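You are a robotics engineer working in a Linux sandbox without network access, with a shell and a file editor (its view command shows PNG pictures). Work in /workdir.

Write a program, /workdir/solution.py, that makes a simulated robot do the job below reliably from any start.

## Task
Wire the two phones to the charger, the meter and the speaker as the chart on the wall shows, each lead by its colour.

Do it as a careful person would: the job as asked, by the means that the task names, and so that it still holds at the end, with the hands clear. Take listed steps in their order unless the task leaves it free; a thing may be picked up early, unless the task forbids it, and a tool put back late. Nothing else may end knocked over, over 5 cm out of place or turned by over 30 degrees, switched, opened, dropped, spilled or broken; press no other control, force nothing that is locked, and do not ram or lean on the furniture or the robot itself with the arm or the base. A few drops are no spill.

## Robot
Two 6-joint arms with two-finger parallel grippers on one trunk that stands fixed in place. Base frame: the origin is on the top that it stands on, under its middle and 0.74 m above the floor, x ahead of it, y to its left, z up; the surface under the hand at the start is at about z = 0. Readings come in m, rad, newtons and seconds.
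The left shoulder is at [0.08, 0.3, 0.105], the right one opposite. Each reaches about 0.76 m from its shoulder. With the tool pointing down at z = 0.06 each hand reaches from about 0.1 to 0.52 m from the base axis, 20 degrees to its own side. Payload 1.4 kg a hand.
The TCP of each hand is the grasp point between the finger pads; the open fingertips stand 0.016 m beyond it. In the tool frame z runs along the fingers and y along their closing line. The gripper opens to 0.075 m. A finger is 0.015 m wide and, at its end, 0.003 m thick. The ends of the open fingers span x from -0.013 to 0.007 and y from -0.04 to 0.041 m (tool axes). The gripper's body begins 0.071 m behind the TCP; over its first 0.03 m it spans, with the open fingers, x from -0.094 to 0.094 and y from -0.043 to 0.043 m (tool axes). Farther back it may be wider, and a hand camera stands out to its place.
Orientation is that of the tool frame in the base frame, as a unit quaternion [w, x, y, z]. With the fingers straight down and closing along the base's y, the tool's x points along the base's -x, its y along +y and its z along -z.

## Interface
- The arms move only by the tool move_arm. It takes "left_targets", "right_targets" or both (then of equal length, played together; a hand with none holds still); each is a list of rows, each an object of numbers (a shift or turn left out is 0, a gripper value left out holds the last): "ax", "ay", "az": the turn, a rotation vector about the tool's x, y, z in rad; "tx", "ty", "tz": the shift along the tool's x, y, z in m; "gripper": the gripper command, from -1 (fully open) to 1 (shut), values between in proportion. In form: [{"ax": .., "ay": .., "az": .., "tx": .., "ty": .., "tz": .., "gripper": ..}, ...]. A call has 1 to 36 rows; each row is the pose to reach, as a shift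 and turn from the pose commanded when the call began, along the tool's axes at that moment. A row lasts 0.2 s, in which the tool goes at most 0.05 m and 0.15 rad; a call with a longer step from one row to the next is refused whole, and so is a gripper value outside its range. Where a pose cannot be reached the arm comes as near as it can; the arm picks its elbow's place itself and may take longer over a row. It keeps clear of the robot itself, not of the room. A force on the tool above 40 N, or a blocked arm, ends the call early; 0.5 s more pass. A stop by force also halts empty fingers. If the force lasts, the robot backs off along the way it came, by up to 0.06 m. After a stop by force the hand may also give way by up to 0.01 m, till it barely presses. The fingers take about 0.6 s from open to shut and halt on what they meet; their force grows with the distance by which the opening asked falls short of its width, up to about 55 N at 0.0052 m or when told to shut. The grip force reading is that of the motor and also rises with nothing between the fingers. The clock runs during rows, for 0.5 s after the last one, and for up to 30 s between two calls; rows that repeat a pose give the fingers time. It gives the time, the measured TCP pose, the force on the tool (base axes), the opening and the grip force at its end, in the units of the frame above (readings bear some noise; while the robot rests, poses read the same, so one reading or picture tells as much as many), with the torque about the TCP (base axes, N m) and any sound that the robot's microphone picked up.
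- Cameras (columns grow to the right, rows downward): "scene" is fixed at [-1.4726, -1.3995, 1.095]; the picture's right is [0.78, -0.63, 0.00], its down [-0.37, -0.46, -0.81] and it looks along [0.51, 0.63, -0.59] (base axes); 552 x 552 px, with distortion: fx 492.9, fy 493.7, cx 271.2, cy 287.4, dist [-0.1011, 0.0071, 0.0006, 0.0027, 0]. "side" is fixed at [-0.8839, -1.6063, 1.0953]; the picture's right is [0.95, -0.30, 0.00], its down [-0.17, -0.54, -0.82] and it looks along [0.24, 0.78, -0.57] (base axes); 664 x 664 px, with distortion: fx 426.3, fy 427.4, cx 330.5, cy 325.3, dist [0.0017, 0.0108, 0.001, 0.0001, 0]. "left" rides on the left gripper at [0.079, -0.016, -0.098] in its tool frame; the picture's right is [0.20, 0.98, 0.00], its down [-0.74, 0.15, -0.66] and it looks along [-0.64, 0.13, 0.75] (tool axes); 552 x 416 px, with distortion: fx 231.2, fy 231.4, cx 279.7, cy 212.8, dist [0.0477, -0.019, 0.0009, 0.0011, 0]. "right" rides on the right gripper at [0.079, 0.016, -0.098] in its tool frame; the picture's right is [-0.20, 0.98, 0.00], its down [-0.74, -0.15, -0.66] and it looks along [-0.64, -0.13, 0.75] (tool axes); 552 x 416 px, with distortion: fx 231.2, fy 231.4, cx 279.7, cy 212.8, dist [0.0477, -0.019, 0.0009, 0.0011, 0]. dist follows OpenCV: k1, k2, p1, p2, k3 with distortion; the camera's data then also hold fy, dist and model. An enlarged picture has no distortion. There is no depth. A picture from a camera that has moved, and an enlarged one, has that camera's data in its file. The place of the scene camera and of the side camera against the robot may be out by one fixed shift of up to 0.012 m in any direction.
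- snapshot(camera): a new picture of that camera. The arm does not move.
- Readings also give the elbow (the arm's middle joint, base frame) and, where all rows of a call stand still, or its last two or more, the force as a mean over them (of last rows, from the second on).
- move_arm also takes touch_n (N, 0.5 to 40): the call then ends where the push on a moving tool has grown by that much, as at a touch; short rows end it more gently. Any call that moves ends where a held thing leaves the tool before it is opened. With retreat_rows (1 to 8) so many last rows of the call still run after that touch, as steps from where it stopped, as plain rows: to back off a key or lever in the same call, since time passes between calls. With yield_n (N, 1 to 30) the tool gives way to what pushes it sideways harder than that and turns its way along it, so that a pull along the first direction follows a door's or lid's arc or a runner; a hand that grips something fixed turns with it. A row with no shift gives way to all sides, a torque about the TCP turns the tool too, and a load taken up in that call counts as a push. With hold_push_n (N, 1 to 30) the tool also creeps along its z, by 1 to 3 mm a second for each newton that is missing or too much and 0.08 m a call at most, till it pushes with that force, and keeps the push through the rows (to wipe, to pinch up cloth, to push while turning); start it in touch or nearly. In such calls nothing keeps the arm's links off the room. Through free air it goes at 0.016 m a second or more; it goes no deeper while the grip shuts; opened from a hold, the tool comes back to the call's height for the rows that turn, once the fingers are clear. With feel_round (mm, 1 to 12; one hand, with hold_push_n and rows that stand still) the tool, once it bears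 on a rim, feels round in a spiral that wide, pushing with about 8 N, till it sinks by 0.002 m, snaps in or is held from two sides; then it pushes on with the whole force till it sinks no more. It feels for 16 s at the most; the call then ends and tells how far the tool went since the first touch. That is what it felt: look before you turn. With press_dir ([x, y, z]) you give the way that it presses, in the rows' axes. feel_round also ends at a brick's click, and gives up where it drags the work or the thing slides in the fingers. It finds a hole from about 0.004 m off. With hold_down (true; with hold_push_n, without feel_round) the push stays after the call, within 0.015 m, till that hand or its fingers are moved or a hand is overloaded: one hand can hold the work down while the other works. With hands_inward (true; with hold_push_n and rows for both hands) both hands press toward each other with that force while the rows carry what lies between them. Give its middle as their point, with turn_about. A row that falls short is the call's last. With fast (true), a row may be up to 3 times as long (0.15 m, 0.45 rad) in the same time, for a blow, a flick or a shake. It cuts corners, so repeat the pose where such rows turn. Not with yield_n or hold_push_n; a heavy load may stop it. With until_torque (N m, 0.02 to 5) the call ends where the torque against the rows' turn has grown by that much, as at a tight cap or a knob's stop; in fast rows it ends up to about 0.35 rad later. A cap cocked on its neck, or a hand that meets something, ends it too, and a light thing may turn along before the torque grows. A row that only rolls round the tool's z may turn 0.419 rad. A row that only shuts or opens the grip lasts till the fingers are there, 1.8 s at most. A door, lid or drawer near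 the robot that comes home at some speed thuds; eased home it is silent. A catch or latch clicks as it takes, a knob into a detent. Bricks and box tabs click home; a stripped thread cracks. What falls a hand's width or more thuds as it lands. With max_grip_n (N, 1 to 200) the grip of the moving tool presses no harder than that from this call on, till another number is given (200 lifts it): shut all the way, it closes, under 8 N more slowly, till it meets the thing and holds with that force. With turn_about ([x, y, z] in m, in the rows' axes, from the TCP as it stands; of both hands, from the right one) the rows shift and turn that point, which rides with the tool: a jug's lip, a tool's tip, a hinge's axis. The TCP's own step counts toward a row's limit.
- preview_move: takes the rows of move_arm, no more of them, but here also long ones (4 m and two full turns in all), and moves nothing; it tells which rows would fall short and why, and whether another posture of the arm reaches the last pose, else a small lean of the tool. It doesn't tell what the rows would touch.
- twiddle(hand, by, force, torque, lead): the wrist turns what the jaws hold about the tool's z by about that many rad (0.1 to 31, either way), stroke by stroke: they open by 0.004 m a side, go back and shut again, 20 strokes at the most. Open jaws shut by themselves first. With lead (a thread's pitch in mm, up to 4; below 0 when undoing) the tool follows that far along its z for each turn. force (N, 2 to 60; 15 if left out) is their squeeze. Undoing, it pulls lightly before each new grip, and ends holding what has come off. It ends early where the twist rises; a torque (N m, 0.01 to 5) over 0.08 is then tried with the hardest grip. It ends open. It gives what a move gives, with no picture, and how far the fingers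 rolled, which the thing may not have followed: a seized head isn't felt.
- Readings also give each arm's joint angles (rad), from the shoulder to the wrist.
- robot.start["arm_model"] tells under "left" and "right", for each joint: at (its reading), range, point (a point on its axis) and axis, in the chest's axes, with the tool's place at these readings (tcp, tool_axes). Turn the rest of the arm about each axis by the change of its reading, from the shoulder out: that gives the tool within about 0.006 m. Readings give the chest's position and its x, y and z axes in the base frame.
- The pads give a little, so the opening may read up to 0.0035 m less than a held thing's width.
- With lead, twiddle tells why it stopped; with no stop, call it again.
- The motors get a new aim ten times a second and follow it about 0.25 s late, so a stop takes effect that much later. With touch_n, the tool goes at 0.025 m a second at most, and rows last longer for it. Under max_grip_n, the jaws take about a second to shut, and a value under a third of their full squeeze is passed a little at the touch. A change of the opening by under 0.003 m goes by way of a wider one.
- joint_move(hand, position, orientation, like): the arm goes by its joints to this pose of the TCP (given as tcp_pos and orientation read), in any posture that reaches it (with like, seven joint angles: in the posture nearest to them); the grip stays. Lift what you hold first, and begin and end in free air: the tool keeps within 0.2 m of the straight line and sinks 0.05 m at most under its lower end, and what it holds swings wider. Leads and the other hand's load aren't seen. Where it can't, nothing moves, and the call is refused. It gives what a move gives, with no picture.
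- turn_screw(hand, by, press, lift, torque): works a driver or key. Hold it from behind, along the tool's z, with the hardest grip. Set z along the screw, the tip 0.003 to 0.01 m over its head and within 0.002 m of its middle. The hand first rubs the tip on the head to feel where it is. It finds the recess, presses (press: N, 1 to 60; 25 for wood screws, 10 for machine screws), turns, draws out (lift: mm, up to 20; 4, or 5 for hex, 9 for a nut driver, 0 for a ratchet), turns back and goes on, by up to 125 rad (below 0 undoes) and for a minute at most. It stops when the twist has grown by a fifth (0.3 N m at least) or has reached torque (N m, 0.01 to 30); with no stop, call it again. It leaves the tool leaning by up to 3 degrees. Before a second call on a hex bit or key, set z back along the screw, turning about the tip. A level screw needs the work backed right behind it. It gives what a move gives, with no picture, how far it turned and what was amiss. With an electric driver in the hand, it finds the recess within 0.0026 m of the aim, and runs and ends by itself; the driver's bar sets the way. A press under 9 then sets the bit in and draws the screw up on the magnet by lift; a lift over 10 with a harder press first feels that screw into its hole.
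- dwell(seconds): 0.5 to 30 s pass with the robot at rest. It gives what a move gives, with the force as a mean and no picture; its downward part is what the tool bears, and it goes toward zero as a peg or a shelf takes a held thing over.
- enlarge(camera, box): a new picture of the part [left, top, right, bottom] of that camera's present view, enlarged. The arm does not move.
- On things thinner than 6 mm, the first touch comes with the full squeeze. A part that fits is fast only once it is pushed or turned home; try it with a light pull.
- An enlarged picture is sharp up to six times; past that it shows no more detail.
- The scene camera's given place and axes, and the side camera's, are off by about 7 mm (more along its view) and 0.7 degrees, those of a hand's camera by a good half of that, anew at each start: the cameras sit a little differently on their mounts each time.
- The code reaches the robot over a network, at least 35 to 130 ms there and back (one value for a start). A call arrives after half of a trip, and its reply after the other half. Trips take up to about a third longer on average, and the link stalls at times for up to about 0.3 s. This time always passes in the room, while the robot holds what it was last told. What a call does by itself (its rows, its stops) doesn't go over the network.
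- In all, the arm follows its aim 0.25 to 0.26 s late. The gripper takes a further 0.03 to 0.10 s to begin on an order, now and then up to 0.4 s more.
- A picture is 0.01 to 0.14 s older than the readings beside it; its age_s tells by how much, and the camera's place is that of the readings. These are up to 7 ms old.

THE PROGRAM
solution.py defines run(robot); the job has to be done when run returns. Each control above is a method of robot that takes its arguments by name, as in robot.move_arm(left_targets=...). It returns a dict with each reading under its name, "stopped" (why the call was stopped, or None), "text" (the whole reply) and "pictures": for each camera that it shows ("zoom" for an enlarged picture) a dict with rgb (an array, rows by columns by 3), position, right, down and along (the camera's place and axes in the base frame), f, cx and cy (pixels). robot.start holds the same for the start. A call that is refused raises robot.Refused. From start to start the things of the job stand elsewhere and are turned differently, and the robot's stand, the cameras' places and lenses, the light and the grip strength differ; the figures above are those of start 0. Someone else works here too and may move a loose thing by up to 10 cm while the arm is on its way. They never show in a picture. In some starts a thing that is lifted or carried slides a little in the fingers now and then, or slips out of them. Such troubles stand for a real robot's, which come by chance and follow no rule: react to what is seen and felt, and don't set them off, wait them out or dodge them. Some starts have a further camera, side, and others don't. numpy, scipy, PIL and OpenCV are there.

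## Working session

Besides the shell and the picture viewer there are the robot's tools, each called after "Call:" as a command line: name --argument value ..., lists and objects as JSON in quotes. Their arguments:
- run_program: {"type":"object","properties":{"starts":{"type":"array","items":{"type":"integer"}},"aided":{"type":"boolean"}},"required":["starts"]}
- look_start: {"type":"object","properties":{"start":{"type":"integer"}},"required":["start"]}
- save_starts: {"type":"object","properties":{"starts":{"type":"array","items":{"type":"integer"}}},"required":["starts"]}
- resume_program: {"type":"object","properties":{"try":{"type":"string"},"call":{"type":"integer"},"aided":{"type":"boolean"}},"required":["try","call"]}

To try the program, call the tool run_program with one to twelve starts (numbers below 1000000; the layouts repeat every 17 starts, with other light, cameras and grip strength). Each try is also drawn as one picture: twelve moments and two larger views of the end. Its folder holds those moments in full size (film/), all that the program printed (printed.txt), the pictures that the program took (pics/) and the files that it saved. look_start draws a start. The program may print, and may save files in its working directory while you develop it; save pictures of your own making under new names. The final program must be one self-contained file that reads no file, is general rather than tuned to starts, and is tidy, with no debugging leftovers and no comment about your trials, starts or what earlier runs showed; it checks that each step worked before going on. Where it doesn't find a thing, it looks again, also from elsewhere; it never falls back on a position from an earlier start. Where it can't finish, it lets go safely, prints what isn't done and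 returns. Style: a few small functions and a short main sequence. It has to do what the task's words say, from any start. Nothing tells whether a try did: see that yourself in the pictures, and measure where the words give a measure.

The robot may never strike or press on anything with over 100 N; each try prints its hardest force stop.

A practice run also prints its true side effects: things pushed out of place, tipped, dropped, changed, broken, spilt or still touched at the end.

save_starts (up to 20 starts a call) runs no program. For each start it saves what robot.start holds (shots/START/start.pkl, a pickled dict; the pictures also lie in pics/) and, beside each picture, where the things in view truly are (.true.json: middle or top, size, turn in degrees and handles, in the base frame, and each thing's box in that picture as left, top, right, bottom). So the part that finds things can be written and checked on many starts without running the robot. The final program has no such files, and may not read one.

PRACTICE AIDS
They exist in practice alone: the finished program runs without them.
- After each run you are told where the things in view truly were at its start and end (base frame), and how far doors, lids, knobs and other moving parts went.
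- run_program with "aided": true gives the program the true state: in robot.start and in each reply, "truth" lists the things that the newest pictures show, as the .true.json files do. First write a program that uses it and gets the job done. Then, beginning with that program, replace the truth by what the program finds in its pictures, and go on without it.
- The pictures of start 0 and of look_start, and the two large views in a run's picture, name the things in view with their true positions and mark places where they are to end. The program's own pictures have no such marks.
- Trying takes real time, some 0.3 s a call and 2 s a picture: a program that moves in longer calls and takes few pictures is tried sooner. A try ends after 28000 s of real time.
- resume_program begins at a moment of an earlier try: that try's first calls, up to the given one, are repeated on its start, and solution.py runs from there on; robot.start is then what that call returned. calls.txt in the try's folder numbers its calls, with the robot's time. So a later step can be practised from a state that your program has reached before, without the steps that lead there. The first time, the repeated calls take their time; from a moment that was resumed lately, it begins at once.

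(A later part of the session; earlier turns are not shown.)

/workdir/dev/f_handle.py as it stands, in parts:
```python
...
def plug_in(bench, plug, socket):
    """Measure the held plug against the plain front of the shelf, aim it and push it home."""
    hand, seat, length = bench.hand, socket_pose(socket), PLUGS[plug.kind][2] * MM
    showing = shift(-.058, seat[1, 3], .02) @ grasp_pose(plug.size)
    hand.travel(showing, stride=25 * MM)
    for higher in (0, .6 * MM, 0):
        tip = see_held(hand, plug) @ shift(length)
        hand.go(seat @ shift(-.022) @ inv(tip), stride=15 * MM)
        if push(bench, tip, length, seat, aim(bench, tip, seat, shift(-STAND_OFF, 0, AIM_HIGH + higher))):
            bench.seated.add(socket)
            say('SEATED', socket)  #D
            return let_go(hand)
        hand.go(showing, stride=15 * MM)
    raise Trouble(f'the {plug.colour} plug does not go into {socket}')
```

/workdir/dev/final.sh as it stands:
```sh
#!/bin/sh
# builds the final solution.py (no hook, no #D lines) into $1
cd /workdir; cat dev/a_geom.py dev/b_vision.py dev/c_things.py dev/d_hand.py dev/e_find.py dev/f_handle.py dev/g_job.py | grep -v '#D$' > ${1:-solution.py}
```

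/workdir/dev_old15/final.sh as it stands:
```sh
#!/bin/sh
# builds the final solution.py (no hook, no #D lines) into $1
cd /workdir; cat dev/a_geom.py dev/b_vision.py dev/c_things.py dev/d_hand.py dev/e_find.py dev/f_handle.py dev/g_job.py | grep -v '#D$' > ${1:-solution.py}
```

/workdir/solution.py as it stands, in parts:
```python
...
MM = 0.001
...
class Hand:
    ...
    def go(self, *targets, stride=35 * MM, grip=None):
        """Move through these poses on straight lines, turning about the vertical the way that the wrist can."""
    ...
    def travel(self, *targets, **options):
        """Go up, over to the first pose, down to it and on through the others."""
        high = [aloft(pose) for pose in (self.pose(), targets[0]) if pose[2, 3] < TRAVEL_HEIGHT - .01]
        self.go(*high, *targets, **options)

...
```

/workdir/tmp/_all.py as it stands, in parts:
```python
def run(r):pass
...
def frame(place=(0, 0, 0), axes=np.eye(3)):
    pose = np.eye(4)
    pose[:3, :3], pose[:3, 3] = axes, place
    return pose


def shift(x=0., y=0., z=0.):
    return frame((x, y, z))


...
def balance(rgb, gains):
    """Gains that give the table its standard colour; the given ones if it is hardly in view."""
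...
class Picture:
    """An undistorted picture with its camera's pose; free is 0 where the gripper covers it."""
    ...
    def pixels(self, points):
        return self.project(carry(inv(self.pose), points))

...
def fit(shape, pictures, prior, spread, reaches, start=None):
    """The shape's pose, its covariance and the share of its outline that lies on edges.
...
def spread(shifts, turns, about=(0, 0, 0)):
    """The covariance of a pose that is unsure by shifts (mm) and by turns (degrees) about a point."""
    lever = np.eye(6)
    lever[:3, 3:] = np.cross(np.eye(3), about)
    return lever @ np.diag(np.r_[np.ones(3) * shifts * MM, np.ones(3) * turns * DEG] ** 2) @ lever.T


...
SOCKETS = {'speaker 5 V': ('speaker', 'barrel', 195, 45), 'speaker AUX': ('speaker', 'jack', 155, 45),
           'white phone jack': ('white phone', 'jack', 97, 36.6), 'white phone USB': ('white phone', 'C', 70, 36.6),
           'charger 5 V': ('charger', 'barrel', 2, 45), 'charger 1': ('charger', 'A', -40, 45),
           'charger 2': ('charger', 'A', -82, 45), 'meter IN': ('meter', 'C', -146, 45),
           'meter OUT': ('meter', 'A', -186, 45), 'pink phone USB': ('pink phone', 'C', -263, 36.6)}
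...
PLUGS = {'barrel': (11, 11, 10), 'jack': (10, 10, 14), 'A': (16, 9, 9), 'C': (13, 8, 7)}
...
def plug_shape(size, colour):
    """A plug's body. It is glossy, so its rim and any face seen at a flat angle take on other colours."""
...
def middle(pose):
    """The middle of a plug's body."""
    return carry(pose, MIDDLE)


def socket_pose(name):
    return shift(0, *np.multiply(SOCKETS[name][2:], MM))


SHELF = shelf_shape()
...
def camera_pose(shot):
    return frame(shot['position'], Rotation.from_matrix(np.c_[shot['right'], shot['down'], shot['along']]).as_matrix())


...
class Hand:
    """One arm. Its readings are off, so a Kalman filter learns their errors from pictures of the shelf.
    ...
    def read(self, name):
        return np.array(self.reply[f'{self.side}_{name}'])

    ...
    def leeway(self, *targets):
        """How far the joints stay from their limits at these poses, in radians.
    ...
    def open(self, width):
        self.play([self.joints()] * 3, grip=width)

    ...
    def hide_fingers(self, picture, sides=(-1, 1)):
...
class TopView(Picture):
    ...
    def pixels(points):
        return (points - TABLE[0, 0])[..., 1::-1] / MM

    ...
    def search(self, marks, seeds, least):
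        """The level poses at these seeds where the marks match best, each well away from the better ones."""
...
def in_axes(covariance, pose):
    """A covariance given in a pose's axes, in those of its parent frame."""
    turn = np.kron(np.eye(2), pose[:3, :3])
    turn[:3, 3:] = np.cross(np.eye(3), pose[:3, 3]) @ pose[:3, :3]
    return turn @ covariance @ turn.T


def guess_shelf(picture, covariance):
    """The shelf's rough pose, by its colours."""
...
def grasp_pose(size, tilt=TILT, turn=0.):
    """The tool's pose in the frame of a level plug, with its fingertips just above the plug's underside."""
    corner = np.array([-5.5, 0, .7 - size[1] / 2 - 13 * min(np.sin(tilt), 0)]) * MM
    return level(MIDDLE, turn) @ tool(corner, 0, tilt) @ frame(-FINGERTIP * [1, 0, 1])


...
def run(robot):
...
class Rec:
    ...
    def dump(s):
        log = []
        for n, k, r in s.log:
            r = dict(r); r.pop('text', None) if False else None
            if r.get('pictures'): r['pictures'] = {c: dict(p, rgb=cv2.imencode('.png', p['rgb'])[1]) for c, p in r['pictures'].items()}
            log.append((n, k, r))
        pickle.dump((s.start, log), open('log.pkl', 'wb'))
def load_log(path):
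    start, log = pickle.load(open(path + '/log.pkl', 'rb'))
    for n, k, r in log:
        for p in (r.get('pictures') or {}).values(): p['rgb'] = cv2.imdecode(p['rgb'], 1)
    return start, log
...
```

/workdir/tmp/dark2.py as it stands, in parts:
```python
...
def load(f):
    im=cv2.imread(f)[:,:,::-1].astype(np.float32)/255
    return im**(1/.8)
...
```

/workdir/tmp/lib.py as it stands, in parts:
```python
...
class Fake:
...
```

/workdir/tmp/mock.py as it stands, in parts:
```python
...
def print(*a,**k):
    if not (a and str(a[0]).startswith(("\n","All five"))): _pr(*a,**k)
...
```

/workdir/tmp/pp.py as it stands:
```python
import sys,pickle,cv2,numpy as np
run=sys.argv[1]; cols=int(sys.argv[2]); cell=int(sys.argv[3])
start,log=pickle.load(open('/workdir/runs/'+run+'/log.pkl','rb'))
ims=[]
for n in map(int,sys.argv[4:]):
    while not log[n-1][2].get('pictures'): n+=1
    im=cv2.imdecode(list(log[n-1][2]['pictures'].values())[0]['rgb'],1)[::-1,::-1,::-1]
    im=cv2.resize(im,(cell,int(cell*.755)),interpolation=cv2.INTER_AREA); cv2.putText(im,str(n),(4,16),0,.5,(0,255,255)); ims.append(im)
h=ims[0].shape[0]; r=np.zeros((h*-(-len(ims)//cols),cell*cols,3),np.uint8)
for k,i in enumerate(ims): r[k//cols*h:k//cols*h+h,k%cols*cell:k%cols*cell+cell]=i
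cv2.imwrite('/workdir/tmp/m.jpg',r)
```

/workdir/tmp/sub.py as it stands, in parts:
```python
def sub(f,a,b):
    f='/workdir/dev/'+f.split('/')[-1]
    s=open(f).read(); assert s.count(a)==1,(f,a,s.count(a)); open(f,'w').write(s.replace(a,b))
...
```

```bash
cd /workdir; cat tmp/irr.py; python3 tmp/irr.py 036 | cut -c1-220 | head -40; python3 tmp/irr.py 037 | cut -c1-220 | head -40; python3 tmp/irr.py 039 | cut -c1-220 | head -40
```

```text
exec(open('/workdir/tmp/moves.py').read())
COL=dict(zip(SOCKETS,('red','black','black','blue','red','blue','orange','orange','purple','purple')))
import itertools
tot=0;bad=0
for (run,c),ms in itertools.groupby(M,key=lambda m:(m['run'],m['colour'])):
    ms=list(ms); tot+=1
    if not run.startswith(sys.argv[1]): continue
    res=[m['res'] for m in ms]
    if res in (['P'],['P','S','S']): continue
    bad+=1; print(run,c)
    for m in ms:
        v=gap(np.eye(4),m['pose']); e=Rotation.from_matrix(m['pose'][:3,:3]).as_euler('ZYX',degrees=True)
        print('   ',m['n'],m['side'][0],SOCKETS[m['socket']][2],m['size'],(v[:2]/MM).round().astype(int),e.round().astype(int),round(m['tilt']/DEG),round(m['turn']),'LIFT%s'%m['laid'][2:].astype(int) if 'laid' in m else 'dir' if m['direct'] else '',m['put'][[0,1,3]].astype(int) if 'put' in m else '',m['res'][:22])
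print(tot,bad)
036_start204 red
    169 l 195 (11, 11) [-54 -14] [18  1 -1] 22 0 LIFT[40] [-120  130    0] P
    196 l 195 (11, 11) [-105  131] [-1  4  0] 40 0 dir  S
    233 l 2 (11, 11) [-110   40] [-49   1   1] 40 0 dir [-110  130    0] P
    247 l 2 (11, 11) [-83 114] [-22   2   0] 40 0 dir  S
036_start204 blue
    413 r 70 (13, 8) [ -74 -252] [-10   0   1] 22 0 LIFT[-10] [-170   40    0] P
    439 l -40 (16, 9) [-138   14] [-1  1  0] 40 0 dir  S
    472 r 70 (13, 8) [-119   67] [50  3 -3] 40 0 dir  !another lead lies acr
    480 r 70 (13, 8) [-118   67] [50  3 -3] 40 0 dir  !another lead lies acr
    487 l 70 (4, 4) [-173    6] [50  0  0] 5 0  [-130   10   40] P
    501 r 70 (13, 8) [-121   37] [52  4 -3] 40 0 dir  S
036_start204 purple
    541 l -186 (16, 9) [-105  392] [-3  0  0] 22 0 LIFT[-160] [-200  -50    0] P
    567 r -263 (13, 8) [-171 -173] [-25   2   4] 22 0 LIFT[-210] [-120 -290    0] P
    594 r -186 (16, 9) [-115 -221] [21  1  0] 40 0 dir  S
    628 r -263 (13, 8) [ -90 -301] [-34   2   2] 40 0 dir  S
036_start212 red
    362 l 2 (11, 11) [-103   51] [-21   1  -1] 22 0 LIFT[130] [-130   10    0] P
    389 l 195 (11, 11) [-77 105] [4 1 9] 40 0 dir [-110  220    0] P
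    404 l 195 (11, 11) [-94 223] [10  1  0] 40 0 dir  S
    438 l 2 (11, 11) [-114    8] [-56   1   0] 40 0 dir  S
036_start212 blue
    478 r 70 (13, 8) [ -28 -285] [8 1 0] 22 0 LIFT[-10] [-180   40    0] P
    504 l 70 (13, 8) [-127   22] [-7  2 -4] 40 0 dir  !one blue plug is no l
    512 l -40 (16, 9) [-127   -4] [-33  -1   2] 40 0 dir [-90 -20   0] P
    528 l 70 (13, 8) [-122   39] [41  1 -2] 40 0 dir  S
    562 l -40 (4, 4) [-110   75] [0 0 0] 5 0  [-140  -10  -80] PPOP
    575 l -40 (16, 9) [-83  -6] [-48   1   2] 40 0 dir  S
    631 l 70 (13, 8) [-87  54] [74 12 -6] 22 0  [-140   40    0] P
    646 l 70 (13, 8) [-116   58] [48  7 -2] 40 0 dir  S
036_start213 black
    71 l 155 (10, 10) [-136  235] [ 37   2 -30] 22 0 LIFT[80] [-120  160    0] P
    98 l 155 (10, 10) [-104  160] [-12  -2   1] 40 0 dir  S
    132 l 97 (10, 10) [-97  64] [-35  -2   1] 40 0 dir [-120   80    0] !the black plug does n
    216 l 97 (10, 10) [-94  65] [-33   0  -2] 40 0 dir [-120   80    0] !the black plug does n
    304 l 97 (10, 10) [-93  65] [-32   0  -2] 40 0 dir  S
036_start216 orange
    99 l -82 (16, 9) [-135  152] [32 -2 13] 22 0   !one orange plug is no
    107 l -146 (8, 13) [-149   27] [-56   1  30] 22 0  [-130  -20  -40] P
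037_start238 purple
    500 l -263 (13, 8) [-106  252] [-1  1  0] 22 0 LIFT[-50] [-200 -130    0] P
    526 r -263 (13, 8) [-185 -129] [ 7  2 -2] 22 0 LIFT[-210] [-120 -290    0] P
    553 r -186 (16, 9) [-115 -220] [23  2 -1] 40 0 dir  S
    587 r -263 (13, 8) [ -86 -300] [-38   1   1] 40 0 dir  S
037_start246 blue
    445 r 70 (13, 8) [ -28 -285] [8 1 0] 22 0 LIFT[-20] [-170   30    0] P
    471 l 70 (13, 8) [-140   16] [-1  2  0] 40 0 dir [-110  -10    0] P
    486 l 70 (13, 8) [-94  -4] [  5   8 -11] 40 0 dir [-170   30    0] !one blue plug has shi
    504 l 70 (13, 8) [-154   31] [-4 -6  1] 40 0 dir  S
    538 l -40 (16, 9) [-106  -15] [-83   2  -1] 40 0 dir [-160  -10    0] P
    552 l -40 (16, 9) [-125  -36] [-48  -1  12] 40 0 dir  S
037_start246 purple
    594 l -263 (13, 8) [-42 364] [39  2 -2] 22 0 LIFT[-30] [-120 -110    0] P
    621 r -186 (16, 9) [-149  -46] [21  1 -1] 22 0 LIFT[-270] [-120 -210    0] P
    648 r -186 (16, 9) [-102 -216] [-12   0   1] 40 0 dir  S
    686 r -263 (13, 8) [ -93 -284] [-38   1   2] 40 0 dir  S
037_start249 red
    170 l 195 (11, 11) [-128  -19] [21  3  1] 22 0 LIFT[50] [-90 140   0] P
    195 l 195 (11, 11) [-76 137] [-13   5  -1] 40 0 dir  S
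    231 l 2 (11, 11) [-95  68] [-28   2   0] 40 0 dir [-100  130    0] P
    245 l 2 (11, 11) [-83 126] [-6  3 -1] 40 0 dir  S
037_start250 orange
    99 l -82 (16, 9) [-135  152] [32 -2 12] 22 0 LIFT[-140] [-120  -60    0] P
    126 l -82 (16, 9) [-104  -59] [-10   0   0] 22 0 LIFT[-140] [-80 -40   0] P
    152 l -82 (16, 9) [-65 -38] [-8  0  0] 22 0 LIFT[-150] [-130  -60    0] P
    179 r -82 (16, 9) [-110  -59] [ 3 28  0] 40 0 dir  S
    211 r -146 (8, 13) [ -80 -173] [-43   0   0] 22 0  [-130  -20    0] P
    226 l -146 (13, 8) [-112  -47] [-17  -8 -12] 40 0 dir [-130    0    0] P
    240 l -146 (13, 8) [-114  -22] [-12   1  -1] 40 0 dir  !one orange plug is no
    247 l -146 (13, 8) [-114  -22] [-12   0   0] 40 0 dir  S
037_start250 blue
    611 l -40 (16, 9) [-109  332] [-9  1  0] 22 0 LIFT[10] [-120  -70    0] P
    638 l -40 (16, 9) [-106  -67] [8 1 0] 40 0 dir  S
    670 l 70 (13, 8) [-88  43] [31  1  0] 40 0 dir  !another lead lies acr
    677 l 70 (4, 4) [-147    8] [30  0  0] 5 0  [-80  80  40] P
    690 l 70 (4, 4) [-124   35] [20  0  0] 5 0  [-80  60 -40] P
    703 l 70 (13, 8) [-72 101] [22 10  2] 40 0 dir  S
037_start254 purple
    42 r -263 (13, 8) [ -28 -160] [ 9  0 -2] 22 0 LIFT[-180] [-130 -240    0] P
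039_start209873 red
    172 l 195 (11, 11) [-66 -24] [12  0  0] 22 0 LIFT[50] [-110  140    0] P
    199 l 195 (11, 11) [-94 142] [-5  4  0] 40 0 dir  S
    231 l 2 (11, 11) [-91  25] [-32   3  -1] 40 0 dir [-110  130    0] P
    246 l 2 (11, 11) [-90 132] [13  7  0] 40 0 dir  S
039_start209873 blue
    416 r 70 (13, 8) [ -28 -285] [ 8  1 -1] 22 0 LIFT[-20] [-170   30    0] P
    443 l 70 (13, 8) [-134   17] [1 2 0] 40 0 dir [-180   50    0] P
    458 l 70 (13, 8) [-167   52] [4 1 4] 40 0 dir  S
    489 l -40 (16, 9) [-133  -18] [-103    3    0] 40 0 dir  !another lead lies acr
    496 l -40 (4, 4) [-113   51] [-110    0    0] 5 0   !stopped in row 2 (lef
    507 l -40 (4, 4) [-99  92] [-100    0    0] 5 0  [-100  -30  -40] P
    520 l -40 (16, 9) [-80 -30] [-64  -1 -11] 40 0 dir  !another lead lies acr
    527 l -40 (4, 4) [-120   54] [-60   0   0] 5 0  [-130  -20  -40] PPOP
    544 l -40 (16, 9) [-53   2] [-37   0  -1] 40 0 dir  S
039_start209873 red
    597 l 195 (11, 11) [-91 191] [45 10  1] 40 0 dir  S
039_start37774 purple
    494 l -263 (13, 8) [-110  311] [-21   1   1] 22 0 LIFT[-50] [-200 -100    0] P
    520 r -263 (13, 8) [-182  -98] [14  2 -3] 22 0 LIFT[-210] [-120 -290    0] P
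    547 r -186 (16, 9) [-114 -219] [25  1 -1] 40 0 dir  S
    581 r -263 (13, 8) [ -86 -299] [-38   3   1] 40 0 dir  S
039_start527131 orange
    97 l -82 (16, 9) [-135  152] [32 -1 12] 22 0 LIFT[-140] [-120  -60    0] P
    124 l -82 (16, 9) [-102  -58] [-15   1   1] 22 0 LIFT[-140] [-80 -90   0] P
    150 r -82 (16, 9) [-65 -89] [-18   1   0] 40 0 dir  S
    190 r -146 (13, 8) [ -57 -182] [-36   1   1] 40 0 dir  S
039_start800899 orange
    149 l -82 (16, 9) [-136  152] [32 -2 12] 22 0 LIFT[-140] [-120  -60    0] P
    175 r -82 (16, 9) [-100  -60] [-9  3  0] 40 0 dir  S
    209 l -146 (13, 8) [-107 -196] [-63   3   2] 40 0 dir  !another lead lies acr
    218 l -146 (4, 4) [-133 -113] [-90   0   0] 5 0  [-100 -140  -40] P
    233 l -146 (13, 8) [-118 -179] [-68   7   1] 40 0 dir  S
039_start85012 blue
    71 l -40 (9, 16) [-181 -207] [-140    1    0] 22 0  [ -80 -260    0] P
    88 r 70 (8, 13) [-122   26] [117   0 -24] 22 0  [-150  -10    0] P
    107 l 70 (13, 8) [-155   -8] [ 3  2 13] 22 0 LIFT[310] [-120  390    0] P
039_start85012 orange
    242 l -82 (16, 9) [-134  153] [32 -3 12] 22 0 LIFT[-140] [-120  -60    0] P
    268 l -82 (16, 9) [-105  -60] [-12   0   0] 22 0 LIFT[-140] [-90 -30   0] P
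```

```bash
cd /workdir; cat > tmp/retry.py <<'E'
import glob,re,sys
for f in sorted(glob.glob('/workdir/runs/%s_*/printed.txt'%sys.argv[1])):
    cur=None
    L=open(f).read().split('\n')
    out=[]
    for l in L:
        if ' MOVE ' in l: cur=[l[:60],[],[]]; out.append(cur)
        elif '  held' in l and cur: cur[1].append(int(l[1:l.index(']')]))
        elif ' push' in l and cur: cur[2].append(l)
    for c in out:
        if len(c[1])>1: print(f.split('/')[-2],int(f.split('start')[1].split('/')[0])%17,c[0],c[1])
E
python3 tmp/retry.py '03[679]'
cat > tmp/reach.py <<'E'
exec(open('/workdir/tmp/lib.py').read())
start,log=load_log('runs/037_start241')
for x0 in (.409,.414,.446,.464):
  for y0 in (0,.05,.1,.15,.2):
    row=[]
    for name in SOCKETS:
        seat=socket_pose(name); grip=grasp_pose(PLUGS[SOCKETS[name][1]][:2]); cell=''
        for side in ('left','right'):
            h=Hand(Fake(start),side); h.errors[18:]=[x0,y0,0]
            if h.leeway(seat@grip,shift(0,0,.06)@seat@grip)>.08:
                v=[h.leeway(shift(x,seat[1,3],z)@grip) for x,z in ((-.058,.02),(-.083,.02),(-.083,.06))]
                if min(v)<.1: cell+='%s%d[%.2f %.2f %.2f]'%(side[0],seat[1,3]*1000,*v)
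        row.append(cell)
    print(x0,y0,' '.join(r for r in row if r))
E
python3 tmp/reach.py
```

```text
036_start212 8 [131] MOVE black white phone jack (10, 10) [-110.2 56.9 4.9  [140, 163]
036_start213 9 [132] MOVE black white phone jack (10, 10) [-96.6 64.0 4.9 | [141, 164, 187]
036_start213 9 [216] MOVE black white phone jack (10, 10) [-94.3 65.4 5.0 | [225, 242, 271]
036_start213 9 [304] MOVE black white phone jack (10, 10) [-92.7 65.4 5.1 | [313, 332]
036_start219 15 [585] MOVE orange charger 2 (16, 9) [-107.4 14.0 3.7 | -3.8  [595, 616]
037_start241 3 [236] MOVE red speaker 5 V (11, 11) [-81.8 176.3 4.7 | -2.2  [245, 274]
037_start250 12 [247] MOVE orange meter IN (13, 8) [-113.9 -22.2 3.1 | -0.3  [256, 277]
039_start566664 3 [236] MOVE red speaker 5 V (11, 11) [-85.5 179.1 4.8 | -1.9  [246, 275]
039_start680025 8 [452] MOVE purple pink phone USB (13, 8) [-78.4 -263.9 2.9 | [461, 492]
0.409 0 
0.409 0.05 
0.409 0.1 l195[0.42 -1.00 -1.00]
0.409 0.15 l195[0.44 -1.00 -1.00] l155[0.42 -1.00 -1.00]
0.409 0.2 l155[0.45 -1.00 -1.00] l97[0.42 -1.00 -1.00] l70[0.43 -1.00 -1.00]
0.414 0 
0.414 0.05 
0.414 0.1 l195[0.43 -1.00 -1.00]
0.414 0.15 l195[0.45 -1.00 -1.00] l155[0.43 -1.00 -1.00]
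0.414 0.2 l97[0.43 -1.00 -1.00]
0.446 0 
0.446 0.05 
0.446 0.1 
0.446 0.15 
0.446 0.2 
0.464 0 
0.464 0.05 
0.464 0.1 
0.464 0.15 
0.464 0.2 
```

```bash
cd /workdir; python3 tmp/pp.py 036_start219 4 345 595 597 608 618; cp tmp/m.jpg tmp/m1.jpg; python3 tmp/pp.py 037_start250 4 345 256 258 270 279;  cp tmp/m.jpg tmp/m2.jpg; python3 tmp/pp.py 039_start680025 4 345 461 463 482 494; python3 - <<'E'
import cv2,numpy as np
cv2.imwrite('/workdir/tmp/m.jpg',np.vstack([cv2.imread('/workdir/tmp/%s.jpg'%n) for n in ('m1','m2','m')]))
E
awk -F'[][]' '$2>=595 && $2<=616' runs/036_start219/printed.txt | grep -v shelf | cut -c1-130; awk -F'[][]' '$2>=256 && $2<=277' runs/037_start250/printed.txt | grep -v shelf | cut -c1-130;  awk -F'[][]' '$2>=461 && $2<=492' runs/039_start680025/printed.txt | grep -v shelf | cut -c1-130; awk -F'[][]' '$2>=245 && $2<=296' runs/037_start241/printed.txt | grep -v shelf | cut -c1-130
```

```text
[595]  held [-0.2 -0.1 1.2 | 0.1 -1.6 0.1] 0.97
[599]  aim [-0.9 1.2 0.4 | -0.1 0.3 -0.0]
[601]  aim [-0.2 1.3 0.4 | -0.0 -0.0 0.0]
[603]  aim [-1.9 -1.7 0.3 | 0.2 -0.1 -0.1]
[605]  aim [0.1 -0.7 -0.1 | -0.1 0.0 -0.0]
[607]   push 0 [-0.3 -1.0 -1.2 | 0.0 0.0 0.0] [-2.  -0.7  0. ] set()
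[609]   push 2 [-0.3 -1.0 -2.0 | 0.0 0.0 0.0] [-2.7  0.3  0.8] set()
[611]   push 4.5 [-0.2 -0.6 -2.2 | 0.0 0.0 0.0] [-5.7  0.2 -0.5] set()
[613]   push 0 [-7.3 -3.5 -3.1 | 0.0 0.0 0.0] [-0.1  0.1  0.3] set()
[616]  held [-0.2 -0.1 1.2 | 0.1 -1.6 0.0] 0.97
[256]  held [-0.8 -0.0 -0.3 | -0.1 -0.9 -0.4] 0.96
[260]  aim [-4.2 -0.1 -0.4 | 0.7 0.5 -0.4]
[262]   push 0 [0.4 -2.0 -0.4 | 0.0 0.0 0.0] [-1.6 -0.2 -0.3] set()
[264]   push 2 [0.7 -2.0 -1.0 | 0.0 0.0 0.0] [-4.1  1.1  0.3] set()
[266]   push 4.5 [0.8 -2.1 -1.0 | 0.0 0.0 0.0] [-6.2  0.8  0.9] set()
[268]   push 7 [0.9 -2.1 -1.0 | 0.0 0.0 0.0] [-8.3 -0.8  0.7] set()
[270]   push 10 [1.0 -2.1 -0.9 | 0.0 0.0 0.0] [-11.6   0.4   1.1] set()
[272]   push 13 [1.1 -2.2 -0.8 | 0.0 0.0 0.0] [-14.3   1.    0.7] set()
[274]   push 0 [-5.0 0.5 -3.5 | 0.0 0.0 0.0] [-0.2 -0.9 -0.4] set()
[277]  held [-0.8 -0.0 -0.3 | -0.1 -0.9 -0.4] 0.95
[461]  held [4.1 0.0 -1.1 | 0.2 -1.8 1.0] 0.74
[465]  aim [0.4 0.9 1.0 | -0.2 0.3 -0.3]
[467]  aim [-1.5 1.2 -0.1 | 0.3 -0.3 -0.0]
[469]  aim [-0.1 -0.7 -0.1 | -0.2 0.3 -0.1]
[471]   push 0 [2.6 -2.1 0.4 | 0.0 0.0 0.0] [-0.7 -0.7 -1. ] set()
[473]   push 2 [4.4 -2.1 0.4 | 0.0 0.0 0.0] [-4.   0.1  0.1] set()
[475]   push 4.5 [4.5 -2.1 0.2 | 0.0 0.0 0.0] [-7.  -1.2  0.1] set()
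[477]   push 7 [4.6 -2.0 -0.0 | 0.0 0.0 0.0] [-7.3  0.4  0.8] set()
[479]   push 10 [4.7 -2.0 -0.1 | 0.0 0.0 0.0] [-10.7  -0.3   0.9] set()
[481]   push 13 [4.8 -1.9 -0.1 | 0.0 0.0 0.0] [-13.    0.3   0.8] set()
[483]   push 16 [3.9 -1.9 0.0 | 0.0 0.0 0.0] [-17.5  -0.3   0.3] set()
  ![484] stopped in row 5 (right hand): the arm was blocked; the commanded pose is now the measured one
[485]   push 20 [-5.1 -1.0 0.8 | 0.0 0.0 0.0] [-0.3 -0.5  0.3] set()
[487]   push 0 [2.4 -0.3 1.8 | 0.0 0.0 0.0] [-0.6 -1.3 -1.4] set()
[489]   push -4 [-20.2 -3.8 -11.9 | 0.0 0.0 0.0] [ 1.2 -0.7 -0.5] set()
[492]  held [3.8 0.1 -1.0 | 0.3 -1.6 1.2] 0.75
[245]  held [-4.0 0.1 0.9 | -0.7 -3.2 -0.4] 0.94
[249]  aim [-0.8 2.0 1.4 | 0.1 0.3 0.3]
[251]  aim [0.5 -0.0 -0.4 | 0.1 0.0 -0.0]
[253]   push 0 [0.4 -0.3 -0.7 | 0.0 0.0 0.0] [-0.2  0.  -0.4] set()
[255]   push 2 [2.3 -0.0 0.6 | 0.0 0.0 0.0] [-3.   0.  -0.9] set()
[257]   push 4.5 [4.1 -0.0 0.6 | 0.0 0.0 0.0] [-4.7  0.1 -1.5] set()
[259]   push 7 [5.2 -0.0 0.6 | 0.0 0.0 0.0] [-7.4  0.8  0.2] set()
[261]   push 10 [6.1 -0.0 0.6 | 0.0 0.0 0.0] [-10.1   0.   -0.3] set()
[263]   push 13 [7.7 -0.1 0.7 | 0.0 0.0 0.0] [-12.6  -0.1  -0.3] set()
  ![264] stopped in row 5 (left hand): the arm was blocked (hand on something outside); the commanded pose is now the measured one
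[265]   push 16 [5.8 0.1 0.5 | 0.0 0.0 0.0] [ 0.7 -1.3 -2.3] set()
  ![266] stopped in row 5 (left hand): the arm was blocked (hand on something outside); the commanded pose is now the measured one
[267]   push 20 [4.0 0.1 0.4 | 0.0 0.0 0.0] [-1.2 -0.9 -0.3] set()
[269]   push 0 [3.6 0.2 0.6 | 0.0 0.0 0.0] [ 3.2  0.1 -1.7] set()
[271]   push -4 [-24.9 4.7 -14.5 | 0.0 0.0 0.0] [0.5 0.5 0.3] set()
[274]  held [-4.3 0.1 0.9 | -0.6 -3.1 -0.4] 0.94
[278]  aim [-1.9 -0.1 -1.2 | 0.3 0.6 0.2]
[280]  aim [0.0 0.3 1.1 | -0.2 -0.4 -0.1]
[282]  aim [0.7 0.1 -0.1 | 0.2 0.2 0.1]
[284]   push 0 [0.5 -0.0 0.7 | 0.0 0.0 0.0] [-0.9  0.  -0.4] set()
[286]   push 2 [2.0 0.0 0.7 | 0.0 0.0 0.0] [-2.9  0.2  0.8] set()
[288]   push 4.5 [3.8 -0.1 0.6 | 0.0 0.0 0.0] [-4.7 -0.2 -0.2] set()
[290]   push 7 [5.1 -0.2 0.6 | 0.0 0.0 0.0] [-6.  -0.4  0.3] set()
[292]   push 10 [6.0 -0.1 0.8 | 0.0 0.0 0.0] [-9.4  0.6  1. ] set()
  ![293] heard: snap
[294]   push 13 [9.7 -0.3 2.8 | 0.0 0.0 0.0] [-11.9   0.3  -0.8] {'snap'}
[296] SEATED speaker 5 V
```

View /workdir/tmp/m.jpg

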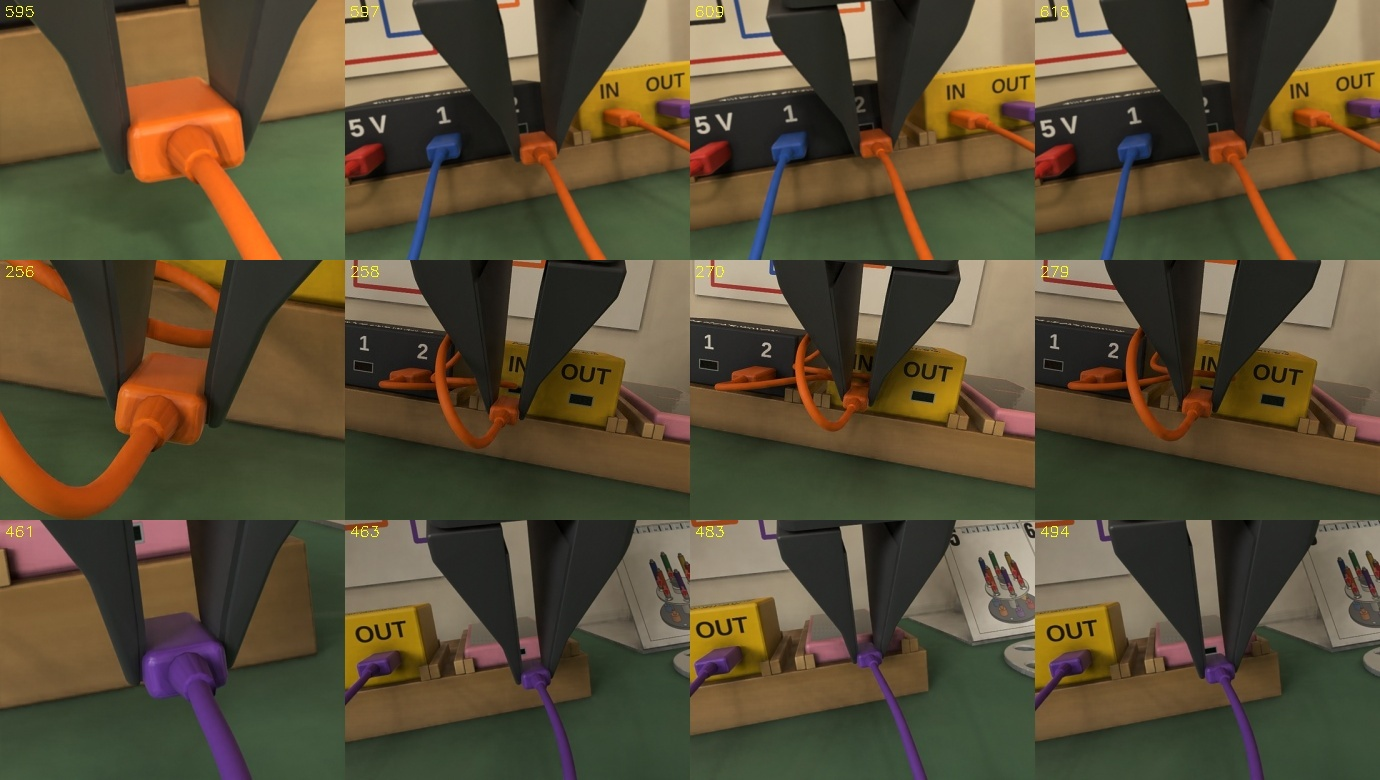

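```bash
cd /workdir; cat dev/b_vision.py | sed -n 1,214p; cat runs/040_start343/pics/621_zoom.json
```

```text
# ---------------------------------------------------------------- pictures

# hue and its half width in degrees, least and most saturation, most brightness
TINTS = {'red': (3, 9, .5, 2, 2), 'orange': (22, 7, .58, 2, 2), 'yellow': (48, 9, .6, 2, 2),
         'wood': (37, 8, .28, .62, 2), 'green': (122, 30, .18, .48, 2), 'pink': (342, 18, .18, .48, 2),
         'purple': (275, 22, .3, 2, 2), 'blue': (223, 14, .38, 2, 2), 'black': (0, 200, -1, .4, .25),
         'grey': (0, 200, -1, .26, 2), 'any': (0, 200, -1, 2, 2)}
TINT = {name: i for i, name in enumerate(TINTS)}
TINT_TABLE = np.array(list(TINTS.values()), np.float32)
TABLE_COLOUR = np.float32([.285, .4, .295])  # pictures are balanced so that the green table has this colour


def likeness(hsv, tint):
    """How well colours match a tint, from 0 to 1."""
    hue, width, low, high, bright = np.moveaxis(TINT_TABLE[tint], -1, 0)
    off = np.abs((hsv[..., 0] - hue + 180) % 360 - 180)
    room = np.minimum(np.minimum(hsv[..., 1] - low, high - hsv[..., 1]), 2 * (bright - hsv[..., 2]))
    return np.clip((width - off) / 6 + .5, 0, 1) * np.clip(room / .1 + .5, 0, 1)


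def peek(image, pixels):
    """The image's values at these pixels; zero outside it."""
    flat = pixels.reshape(len(pixels), -1, 2).astype(np.float32)
    return cv2.remap(image, flat, None, cv2.INTER_LINEAR).reshape(pixels.shape[:-1] + image.shape[2:])


def balance(rgb, gains):
    """Gains that give the table its standard colour; the given ones if it is hardly in view."""
    some = cv2.blur(rgb.astype(np.float32), (5, 5))[::4, ::4]
    hsv = cv2.cvtColor(some, cv2.COLOR_RGB2HSV)
    table = some[(np.abs(hsv[..., 0] - 105) < 40) & (hsv[..., 1] > .22) & (hsv[..., 2] > .6 * hsv[..., 2].mean())]
    if gains is None:
        return TABLE_COLOUR / np.median(table, 0)
    if len(table) < .1 * hsv[..., 0].size:
        return gains
    return gains * TABLE_COLOUR[1] / (gains[1] * np.median(table[:, 1]))


class Picture:
    """An undistorted picture with its camera's pose; free is 0 where the gripper covers it."""

    def __init__(self, shot, pose, gains):
        self.rgb = cv2.GaussianBlur(shot['rgb'] * gains, (0, 0), .7)
        self.hsv = cv2.cvtColor(self.rgb, cv2.COLOR_RGB2HSV)
        self.f, self.centre, self.pose = shot['f'], np.array([shot['cx'], shot['cy']]), pose
        self.free = np.ones(self.rgb.shape[:2], np.float32)

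    def project(self, points):
        """Pixels of points given in the camera's frame."""
        return self.centre + self.f * points[..., :2] / np.maximum(points[..., 2:], MM)

    def pixels(self, points):
        return self.project(carry(inv(self.pose), points))

    def cover(self, points, margin):
        """Mark the hull of these points as covered."""
        hull = cv2.convexHull(np.rint(self.pixels(points)).astype(np.int32))
        cv2.fillConvexPoly(self.free, hull, 0)
        cv2.polylines(self.free, [hull], True, 0, max(1, int(2 * margin * self.f / .12)))

    def match(self, spots, poses, blur):
        """For each pose, how well spots (x, y, z, tint, weight) show their tints."""
        total = 0
        for tint in np.unique(spots[:, 3]):
            like = cv2.GaussianBlur((likeness(self.hsv, int(tint)) - .5) * self.free, (0, 0), blur)
            some = spots[spots[:, 3] == tint]
            total = total + peek(like, self.pixels(carry(poses, some[:, :3]))) @ some[:, 4]
        return 2 * total / np.abs(spots[:, 4]).sum()


def spots(tint, weight, xs, ys, zs):
    return grid(xs, ys, zs, [TINT[tint]], [weight])


# ---------------------------------------------------------------- fitting shapes to pictures

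EDGE = np.dtype([('at', float, 3), ('n1', float, 3), ('n2', float, 3), ('radius', float),
                 ('inside', int), ('outside', int), ('weight', float), ('hole', bool)])


def box_edges(low, high, radius, inside, outside='any', step=4 * MM, keep=lambda normal: True):
    """Samples along the rounded edges of a box, each with the normals of its two faces."""
    low, high, rows = np.add(low, radius), np.subtract(high, radius), []
    for axis, s1, s2 in grid(range(3), (-1, 1), (-1, 1)):
        n1, n2 = s1 * np.eye(3)[axis - 1], s2 * np.eye(3)[axis - 2]
        count = int(round((high - low)[axis] / step)) * keep(n1 + n2)
        for i in range(count):
            at = np.where(n1 + n2 > 0, high, low)
            at[axis] = low[axis] + (i + .5) / count * (high - low)[axis]
            rows.append((at, n1, n2, radius, TINT[inside], TINT[outside], 1, False))
    return np.array(rows, EDGE)


def corner_edges(low, high, radius, inside):
    """Samples on the rounded corners of a box."""
    rows = []
    for *signs, axis, angle in grid((-1, 1), (-1, 1), (-1, 1), range(3), (30, 60)):
        pole, side = (np.roll(v, axis) * signs for v in ([1, 0, 0], [0, np.cos(angle * DEG), np.sin(angle * DEG)]))
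        at = np.where(np.greater(signs, 0), high - radius, low + radius)
        rows.append((at, pole, side, radius, TINT[inside], TINT['any'], 1, False))
    return np.array(rows, EDGE)


def patch_edges(corners, normal, inside, outside, count, hole=False):
    """Samples round a flat patch."""
    rows = []
    for a, b in zip(corners, np.roll(corners, -1, 0)):
        out = unit(np.cross(b - a, normal))
        out *= np.sign(out @ (a - corners.mean(0)))
        for t in np.linspace(0, 1, count + 2)[1:-1]:
            rows.append((a + t * (b - a), normal, unit(.01 * out - normal), 0, TINT[inside], TINT[outside],
                         1 + hole, hole))
    return np.array(rows, EDGE)


class Shape:
    """Edge samples, and boxes (low and high corner) that can hide them.

    Side faces seen at a flatter angle than glance only mirror what lies behind them, and count as unseen.
    """

    def __init__(self, edges, solids, glance=0.):
        self.edges, self.solids, self.glance = np.concatenate(edges), np.array(solids), glance

    def outline(self, picture, pose):
        """The samples that are seen, with their points and outward normals in the camera's frame."""
        view, edges = inv(picture.pose) @ pose, self.edges
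        eye = inv(view)[:3, 3]
        sight = unit(edges['at'] - eye)
        out = unit(np.cross(np.cross(edges['n1'], edges['n2']), sight))
        out *= np.sign(dot(out, edges['n1'] + edges['n2']))[:, None]
        at = edges['at'] + edges['radius'][:, None] * out
        hits = (self.solids - (at + .5 * MM * out)[:, None, None]) / (eye - at + 1e-9)[:, None, None]
        hidden = (np.maximum(hits.min(2).max(2), .005) < np.minimum(hits.max(2).min(2), 1)).any(1)
        at = carry(view, at)
        first, second = (dot(edges[n], sight) + self.glance * edges[n][:, 1] ** 2 < 0 for n in ('n1', 'n2'))
        seen = (first != second) & ~hidden & (at[:, 2] > .03)
        seen &= peek(picture.free, picture.project(at)) > .99
        return edges[seen], at[seen], out[seen] @ view[:3, :3].T


def find_edges(picture, edges, pixels, normals, reach, blur):
    """Along each normal, the three likeliest edges: their distances in pixels and their strengths."""
    steps = np.arange(-reach - 3., reach + 4) * blur
    line = pixels[:, None] + steps[:, None] * normals[:, None]
    side = 1.5 * blur * normals[:, None, ::-1] * [1, -1]
    colour = sum(peek(picture.rgb, line + s * side) for s in (-1, 0, 1)) / 3
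    hsv = cv2.cvtColor(colour, cv2.COLOR_RGB2HSV)
    inside, outside = likeness(hsv, edges['inside'][:, None]), likeness(hsv, edges['outside'][:, None])
    change = colour[:, 2:] - colour[:, :-2]
    dark, telling = edges['hole'][:, None], edges['inside'][:, None] < TINT['black']
    slope = np.where(dark, np.maximum(change.sum(2), 0) / 1.7, norm(change, axis=2))
    free = peek(picture.free, line) > .99
    gate = inside[:, :-6] * outside[:, 6:] * (1 - .9 * telling * inside[:, 6:]) * free[:, :-6] * free[:, 6:]
    peak = (slope[:, 2:-2] >= slope[:, 1:-3]) & (slope[:, 2:-2] >= slope[:, 3:-1])
    strength = np.sqrt(slope[:, 2:-2] * gate * peak / (colour[:, 3:-3].max(2) + .1))
    strength *= np.where(dark, np.sqrt(strength / (strength.max(1, keepdims=True) + 1e-9)), 1)
    i, j = np.arange(len(edges))[:, None], np.argsort(-strength, 1)[:, :3]
    before, at, after = (slope[i, j + k] for k in (1, 2, 3))
    distance = steps[3:-3][j] + blur * np.clip(.5 * (before - after) / (before - 2 * at + after - 1e-9), -.5, .5)
    return distance, np.clip(strength[i, j] / .2 - .7, 0, 1.5)


def edge_equations(shape, picture, pose, reach):
    """Edges found near the shape's outline, and how each moves (in pixels) with a step of the pose."""
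    edges, at, out = shape.outline(picture, pose)
    if len(edges) < 4:
        return None
    scale = picture.f / at[:, 2]
    blur = max(1., .17 * MM * np.median(scale))
    distance, strength = find_edges(picture, edges, picture.project(at), unit(out[:, :2]),
                                    int(np.clip(reach * np.median(scale) / blur, 2, 50)), blur)
    own = out @ (inv(picture.pose) @ pose)[:3, :3]
    rates = np.c_[own, np.cross(edges['at'], own)] * (scale / norm(out[:, :2], axis=1))[:, None]
    return distance, strength, rates, scale, .3 * edges['weight']


def fit(shape, pictures, prior, spread, reaches, start=None):
    """The shape's pose, its covariance and the share of its outline that lies on edges.

    spread is the covariance of the prior in the shape's axes; reaches are the search distances in mm.
    """
    pose, stiffness = prior if start is None else start, inv(spread)
    for reach in np.multiply(reaches, MM):
        parts = [p for p in (edge_equations(shape, picture, pose, reach) for picture in pictures) if p]
        if not parts:
            return prior, spread, 0.
        distance, strength, rates, scale, weight = map(np.concatenate, zip(*parts))
        moved, loose = gap(prior, pose), rates / (reach * scale[:, None])
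        steps = RNG.multivariate_normal(np.zeros(6), inv(stiffness + loose.T @ loose * 24 / len(rates)),
                                        48 if reach > MM else 1, method='cholesky')
        steps[0] = 0
        for share in (.4, .3, .2, .15, .1, .1, .07, .07):
            width = np.maximum(.6, reach * scale * share)[:, None]
            miss = distance - (steps @ rates.T)[..., None]
            pull = strength / (1 + (miss / width) ** 2 / 2) ** 2
            support = pull.sum(2) + .3
            pull *= weight[:, None] / width ** 2 / support[..., None]
            hessian = (rates.T * pull.sum(2)[:, None]) @ rates + stiffness
            slope = (pull * miss).sum(2) @ rates - (steps + moved) @ stiffness
            steps += np.linalg.solve(hessian, slope[..., None])[..., 0]
        best = np.argmax(np.log(support) @ weight - dot((steps + moved) @ stiffness, steps + moved) / 2)
        pose = pose @ nudge(steps[best])
    close = np.abs(miss[best]) < np.maximum(1, .15 * MM * scale)[:, None]
    return pose, inv(hessian[best]), (close & (strength > 0)).any(1).mean()


def spread(shifts, turns, about=(0, 0, 0)):
    """The covariance of a pose that is unsure by shifts (mm) and by turns (degrees) about a point."""
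    lever = np.eye(6)
    lever[:3, 3:] = np.cross(np.eye(3), about)
    return lever @ np.diag(np.r_[np.ones(3) * shifts * MM, np.ones(3) * turns * DEG] ** 2) @ lever.T

{"position": [0.2813, -0.1623, 0.2294], "right": [0.0954, 0.9939, 0.0536], "down": [0.5799, -0.0993, 0.8086], "along": [0.8091, -0.0461, -0.5858], "f": 251.0, "cx": 276.9, "cy": 198.0, "age_s": 0.127}
```

```bash
cd /workdir; cat > tmp/insp.py <<'E'
exec(open('/workdir/tmp/lib.py').read())
import glob,json,re
from multiprocessing import Pool
start,log=load_log('runs/037_start241'); del log
ORG={}
for f in glob.glob('runs/03[679]_*/printed.txt'):
    m=re.search(r'left eye.*shelf \[(.*)\]',open(f).read())
    ORG[int(f.split('start')[1].split('/')[0])%17]=np.array(m.group(1).split(),float)/1000
def shot_of(f):
    j=json.load(open(f[:-3]+'json')); j['rgb']=cv2.imread(f)[:,:,::-1].copy(); return j
COL=dict(zip(SOCKETS,('red','black','black','blue','red','blue','orange','orange','purple','purple')))
def one(run):
    org=ORG.get(int(run.split('start')[1])%17)
    if org is None: return run,'no origin'
    fs=sorted(glob.glob(run+'/pics/*_zoom.png'),key=lambda f:int(f.split('/')[-1].split('_')[0]))[-13:]
    out=[]; keep=[]
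    for f in fs:
        s=shot_of(f)
        if s['f']<300:
            gains=balance(s['rgb'],None); best=None
            for side in ('left','right'):
                h=Hand(Fake(start),side); h.reply=dict(start); h.reply[side+'_width']=.02
                p=h.hide_fingers(Picture(s,frame(-org)@camera_pose(s),gains))
                cov=in_axes(spread(8,3),p.pose@inv(h.eye))
                sh,_,share=fit(SHELF,[p],np.eye(4),4*cov,(8,5,3,2,1),guess_shelf(p,cov))
                if best is None or share>best[0]: best=share,inv(sh)@p.pose
            pose=best[1]; out.append('(%.2f)'%best[0]); continue
        if not out: continue
        p=Picture(s,pose,balance(s['rgb'],gains))
        name=min(SOCKETS,key=lambda n:norm(p.pixels(middle(socket_pose(n)))-np.array(p.rgb.shape[1::-1])/2))
        seat,shape=socket_pose(name),plug_shape(PLUGS[SOCKETS[name][1]][:2],COL[name])
        q,_,share=fit(shape,[p],seat,spread((3,1,1),(1,1,1)),(4,2,1))
        out.append('%d:%.1f/%.2f'%(SOCKETS[name][2],q[0,3]*1000,share)); keep.append((name,s,pose,gains))
    pickle.dump(keep,open(run+'/insp.pkl','wb'))
    return run,' '.join(out)
with Pool(4) as P:
    for r in P.map(one,sorted(glob.glob('runs/%s_*'%sys.argv[1]))): print(*r)
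E
nproc; time python3 tmp/insp.py 040
```

```text
2
runs/040_start340 (0.53) -263:-2.8/0.86 -146:-2.2/0.48 -186:-2.2/0.66 (0.66) 2:-0.5/1.00 -82:-0.5/0.89 -40:-1.1/0.91 (0.52) 155:-4.7/0.76 195:-4.0/0.94 70:-4.5/0.64 97:-1.9/0.64
runs/040_start342 (0.68) -186:-0.3/0.77 -263:0.2/0.91 -146:-0.2/1.00 (0.70) -82:-0.9/1.00 -40:-1.5/1.00 2:-0.8/1.00 (0.53) 70:-2.8/0.91 195:-1.8/0.93 155:-3.1/0.83 97:-2.0/0.65
runs/040_start343 (0.48) -263:-1.5/0.91 -186:-1.5/0.87 -146:-2.8/0.99 (0.65) 2:-0.7/0.98 -82:-0.9/1.00 -40:-1.8/0.83 (0.70) 155:-0.7/0.80 97:-0.6/0.90 70:0.3/0.93 195:-3.3/0.83
runs/040_start345 (0.69) -186:0.9/0.79 -263:0.0/0.95 -146:0.5/0.97 (0.63) -40:-1.6/0.97 2:-0.6/0.98 -82:-0.9/0.98 (0.72) 70:-0.6/0.97 195:-0.9/0.99 155:-2.5/0.93 97:-1.6/0.94
runs/040_start347 (0.65) 195:-0.9/0.98 97:-1.9/0.90 155:-2.0/0.92 70:-0.9/0.95 (0.66) 2:-0.1/0.99 -40:-1.1/1.00 -82:-0.7/1.00 (0.66) -146:-0.9/1.00 -186:-0.8/0.86 -263:0.1/0.74
runs/040_start348 (0.60) -263:1.2/0.94 -186:1.3/0.69 -146:0.4/0.98 (0.42) 2:2.0/0.15 -40:0.9/0.13 -82:0.3/0.08 (0.70) 155:-2.5/0.95 195:-0.8/1.00 97:-1.4/0.96 70:-0.6/0.98
runs/040_start350 (0.57) -186:-3.1/0.82 -263:-2.1/0.61 -146:-2.5/0.98 (0.66) 2:-0.5/0.99 -40:-1.2/1.00 -82:-1.0/0.97 (0.57) 155:-2.2/0.92 195:-1.4/0.98 97:-2.1/0.90 70:-0.9/0.72
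runs/040_start351 (0.66) 97:-2.2/0.87 155:-2.3/0.98 70:-1.0/0.68 195:-1.6/0.97 (0.63) -82:-0.9/0.99 -40:-1.2/0.98 2:-0.9/0.97 (0.65) -146:-0.4/0.89 -186:-0.9/0.78 -263:0.1/0.69
runs/040_start352 (0.58) 97:-2.7/0.93 195:-1.6/0.97 155:-2.3/0.89 70:-1.3/0.71 (0.64) -82:-1.3/1.00 2:-0.6/0.95 -40:-1.7/1.00 (0.55) -146:-2.7/1.00 -186:-3.0/0.80 -263:-2.4/0.66
runs/040_start353 (0.65) -146:-0.0/0.98 -263:0.3/0.86 -186:0.5/0.75 (0.64) -40:-2.1/0.99 -82:-1.1/1.00 2:-0.8/1.00 (0.67) 195:-0.8/1.00 70:-0.5/0.92 97:-1.6/0.94 155:-2.5/0.94
runs/040_start355 (0.71) -146:-0.6/0.99 -186:-0.4/0.76 -263:0.0/0.91 (0.66) 2:-0.4/0.98 -82:-0.6/1.00 -40:-0.9/1.00 (0.69) 155:-2.1/0.86 70:-0.9/0.92 97:-1.7/0.94 195:-0.9/1.00
runs/040_start356 (0.55) -263:-0.2/0.68 -146:-1.8/1.00 -186:-1.1/0.81 (0.62) -40:-1.3/1.00 2:-0.2/1.00 -82:-0.5/0.93 (0.62) 70:-0.9/0.69 195:-1.4/0.98 155:-2.7/0.89 97:-2.4/0.93
real	0m27.300s
user	0m48.630s
sys	0m0.552s
```

```bash
cd /workdir; python3 - <<'E'
exec(open('/workdir/tmp/sub.py').read())
import inspect; print(open('/workdir/tmp/sub.py').read())
E
diff -rq dev dev_old15
```

```text
def sub(f,a,b):
    f='/workdir/dev/'+f.split('/')[-1]
    s=open(f).read(); assert s.count(a)==1,(f,a,s.count(a)); open(f,'w').write(s.replace(a,b))
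def between(f,a,b,new):
    f='/workdir/dev/'+f.split('/')[-1]
    s=open(f).read(); i=s.index(a); j=s.index(b,i+1); open(f,'w').write(s[:i]+new+s[j:])
```

```bash
cd /workdir; python3 - <<'E'
exec(open('/workdir/tmp/sub.py').read())
sub('f_handle.py','''    """Measure the held plug against the plain front of the shelf, aim it and push it home."""
''','''    """Measure the held plug against the plain front of the shelf, aim it and push it home.

    Where there is room, it backs off before it rises, so that its tip scoops up no cable.
    """
''')
sub('f_handle.py','''    hand.travel(showing, stride=25 * MM)
''','''    detour = [pose for pose in (shift(-.025) @ showing, shift(-.025, 0, .04) @ showing) if hand.leeway(pose) > .05]
    hand.travel(showing, stride=25 * MM)
''')
sub('f_handle.py','''hand.go(seat @ shift(-.022) @ inv(tip), stride=15 * MM)''','''hand.go(*detour, seat @ shift(-.022) @ inv(tip), stride=15 * MM)''')
E
sh dev/final.sh; diff solution.py tmp/clean_040.py; python3 -c "import solution"; cp solution.py tmp/clean_041.py; df -h /workdir | tail -1
```

```text
1166,1169c1166
<     """Measure the held plug against the plain front of the shelf, aim it and push it home.
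< 
<     Where there is room, it backs off before it rises, so that its tip scoops up no cable.
<     """
---
>     """Measure the held plug against the plain front of the shelf, aim it and push it home."""
1172d1168
<     detour = [pose for pose in (shift(-.025) @ showing, shift(-.025, 0, .04) @ showing) if hand.leeway(pose) > .05]
1176c1172
<         hand.go(*detour, seat @ shift(-.022) @ inv(tip), stride=15 * MM)
---
>         hand.go(seat @ shift(-.022) @ inv(tip), stride=15 * MM)
/dev/vda        252G   13G   69G  16% /
```

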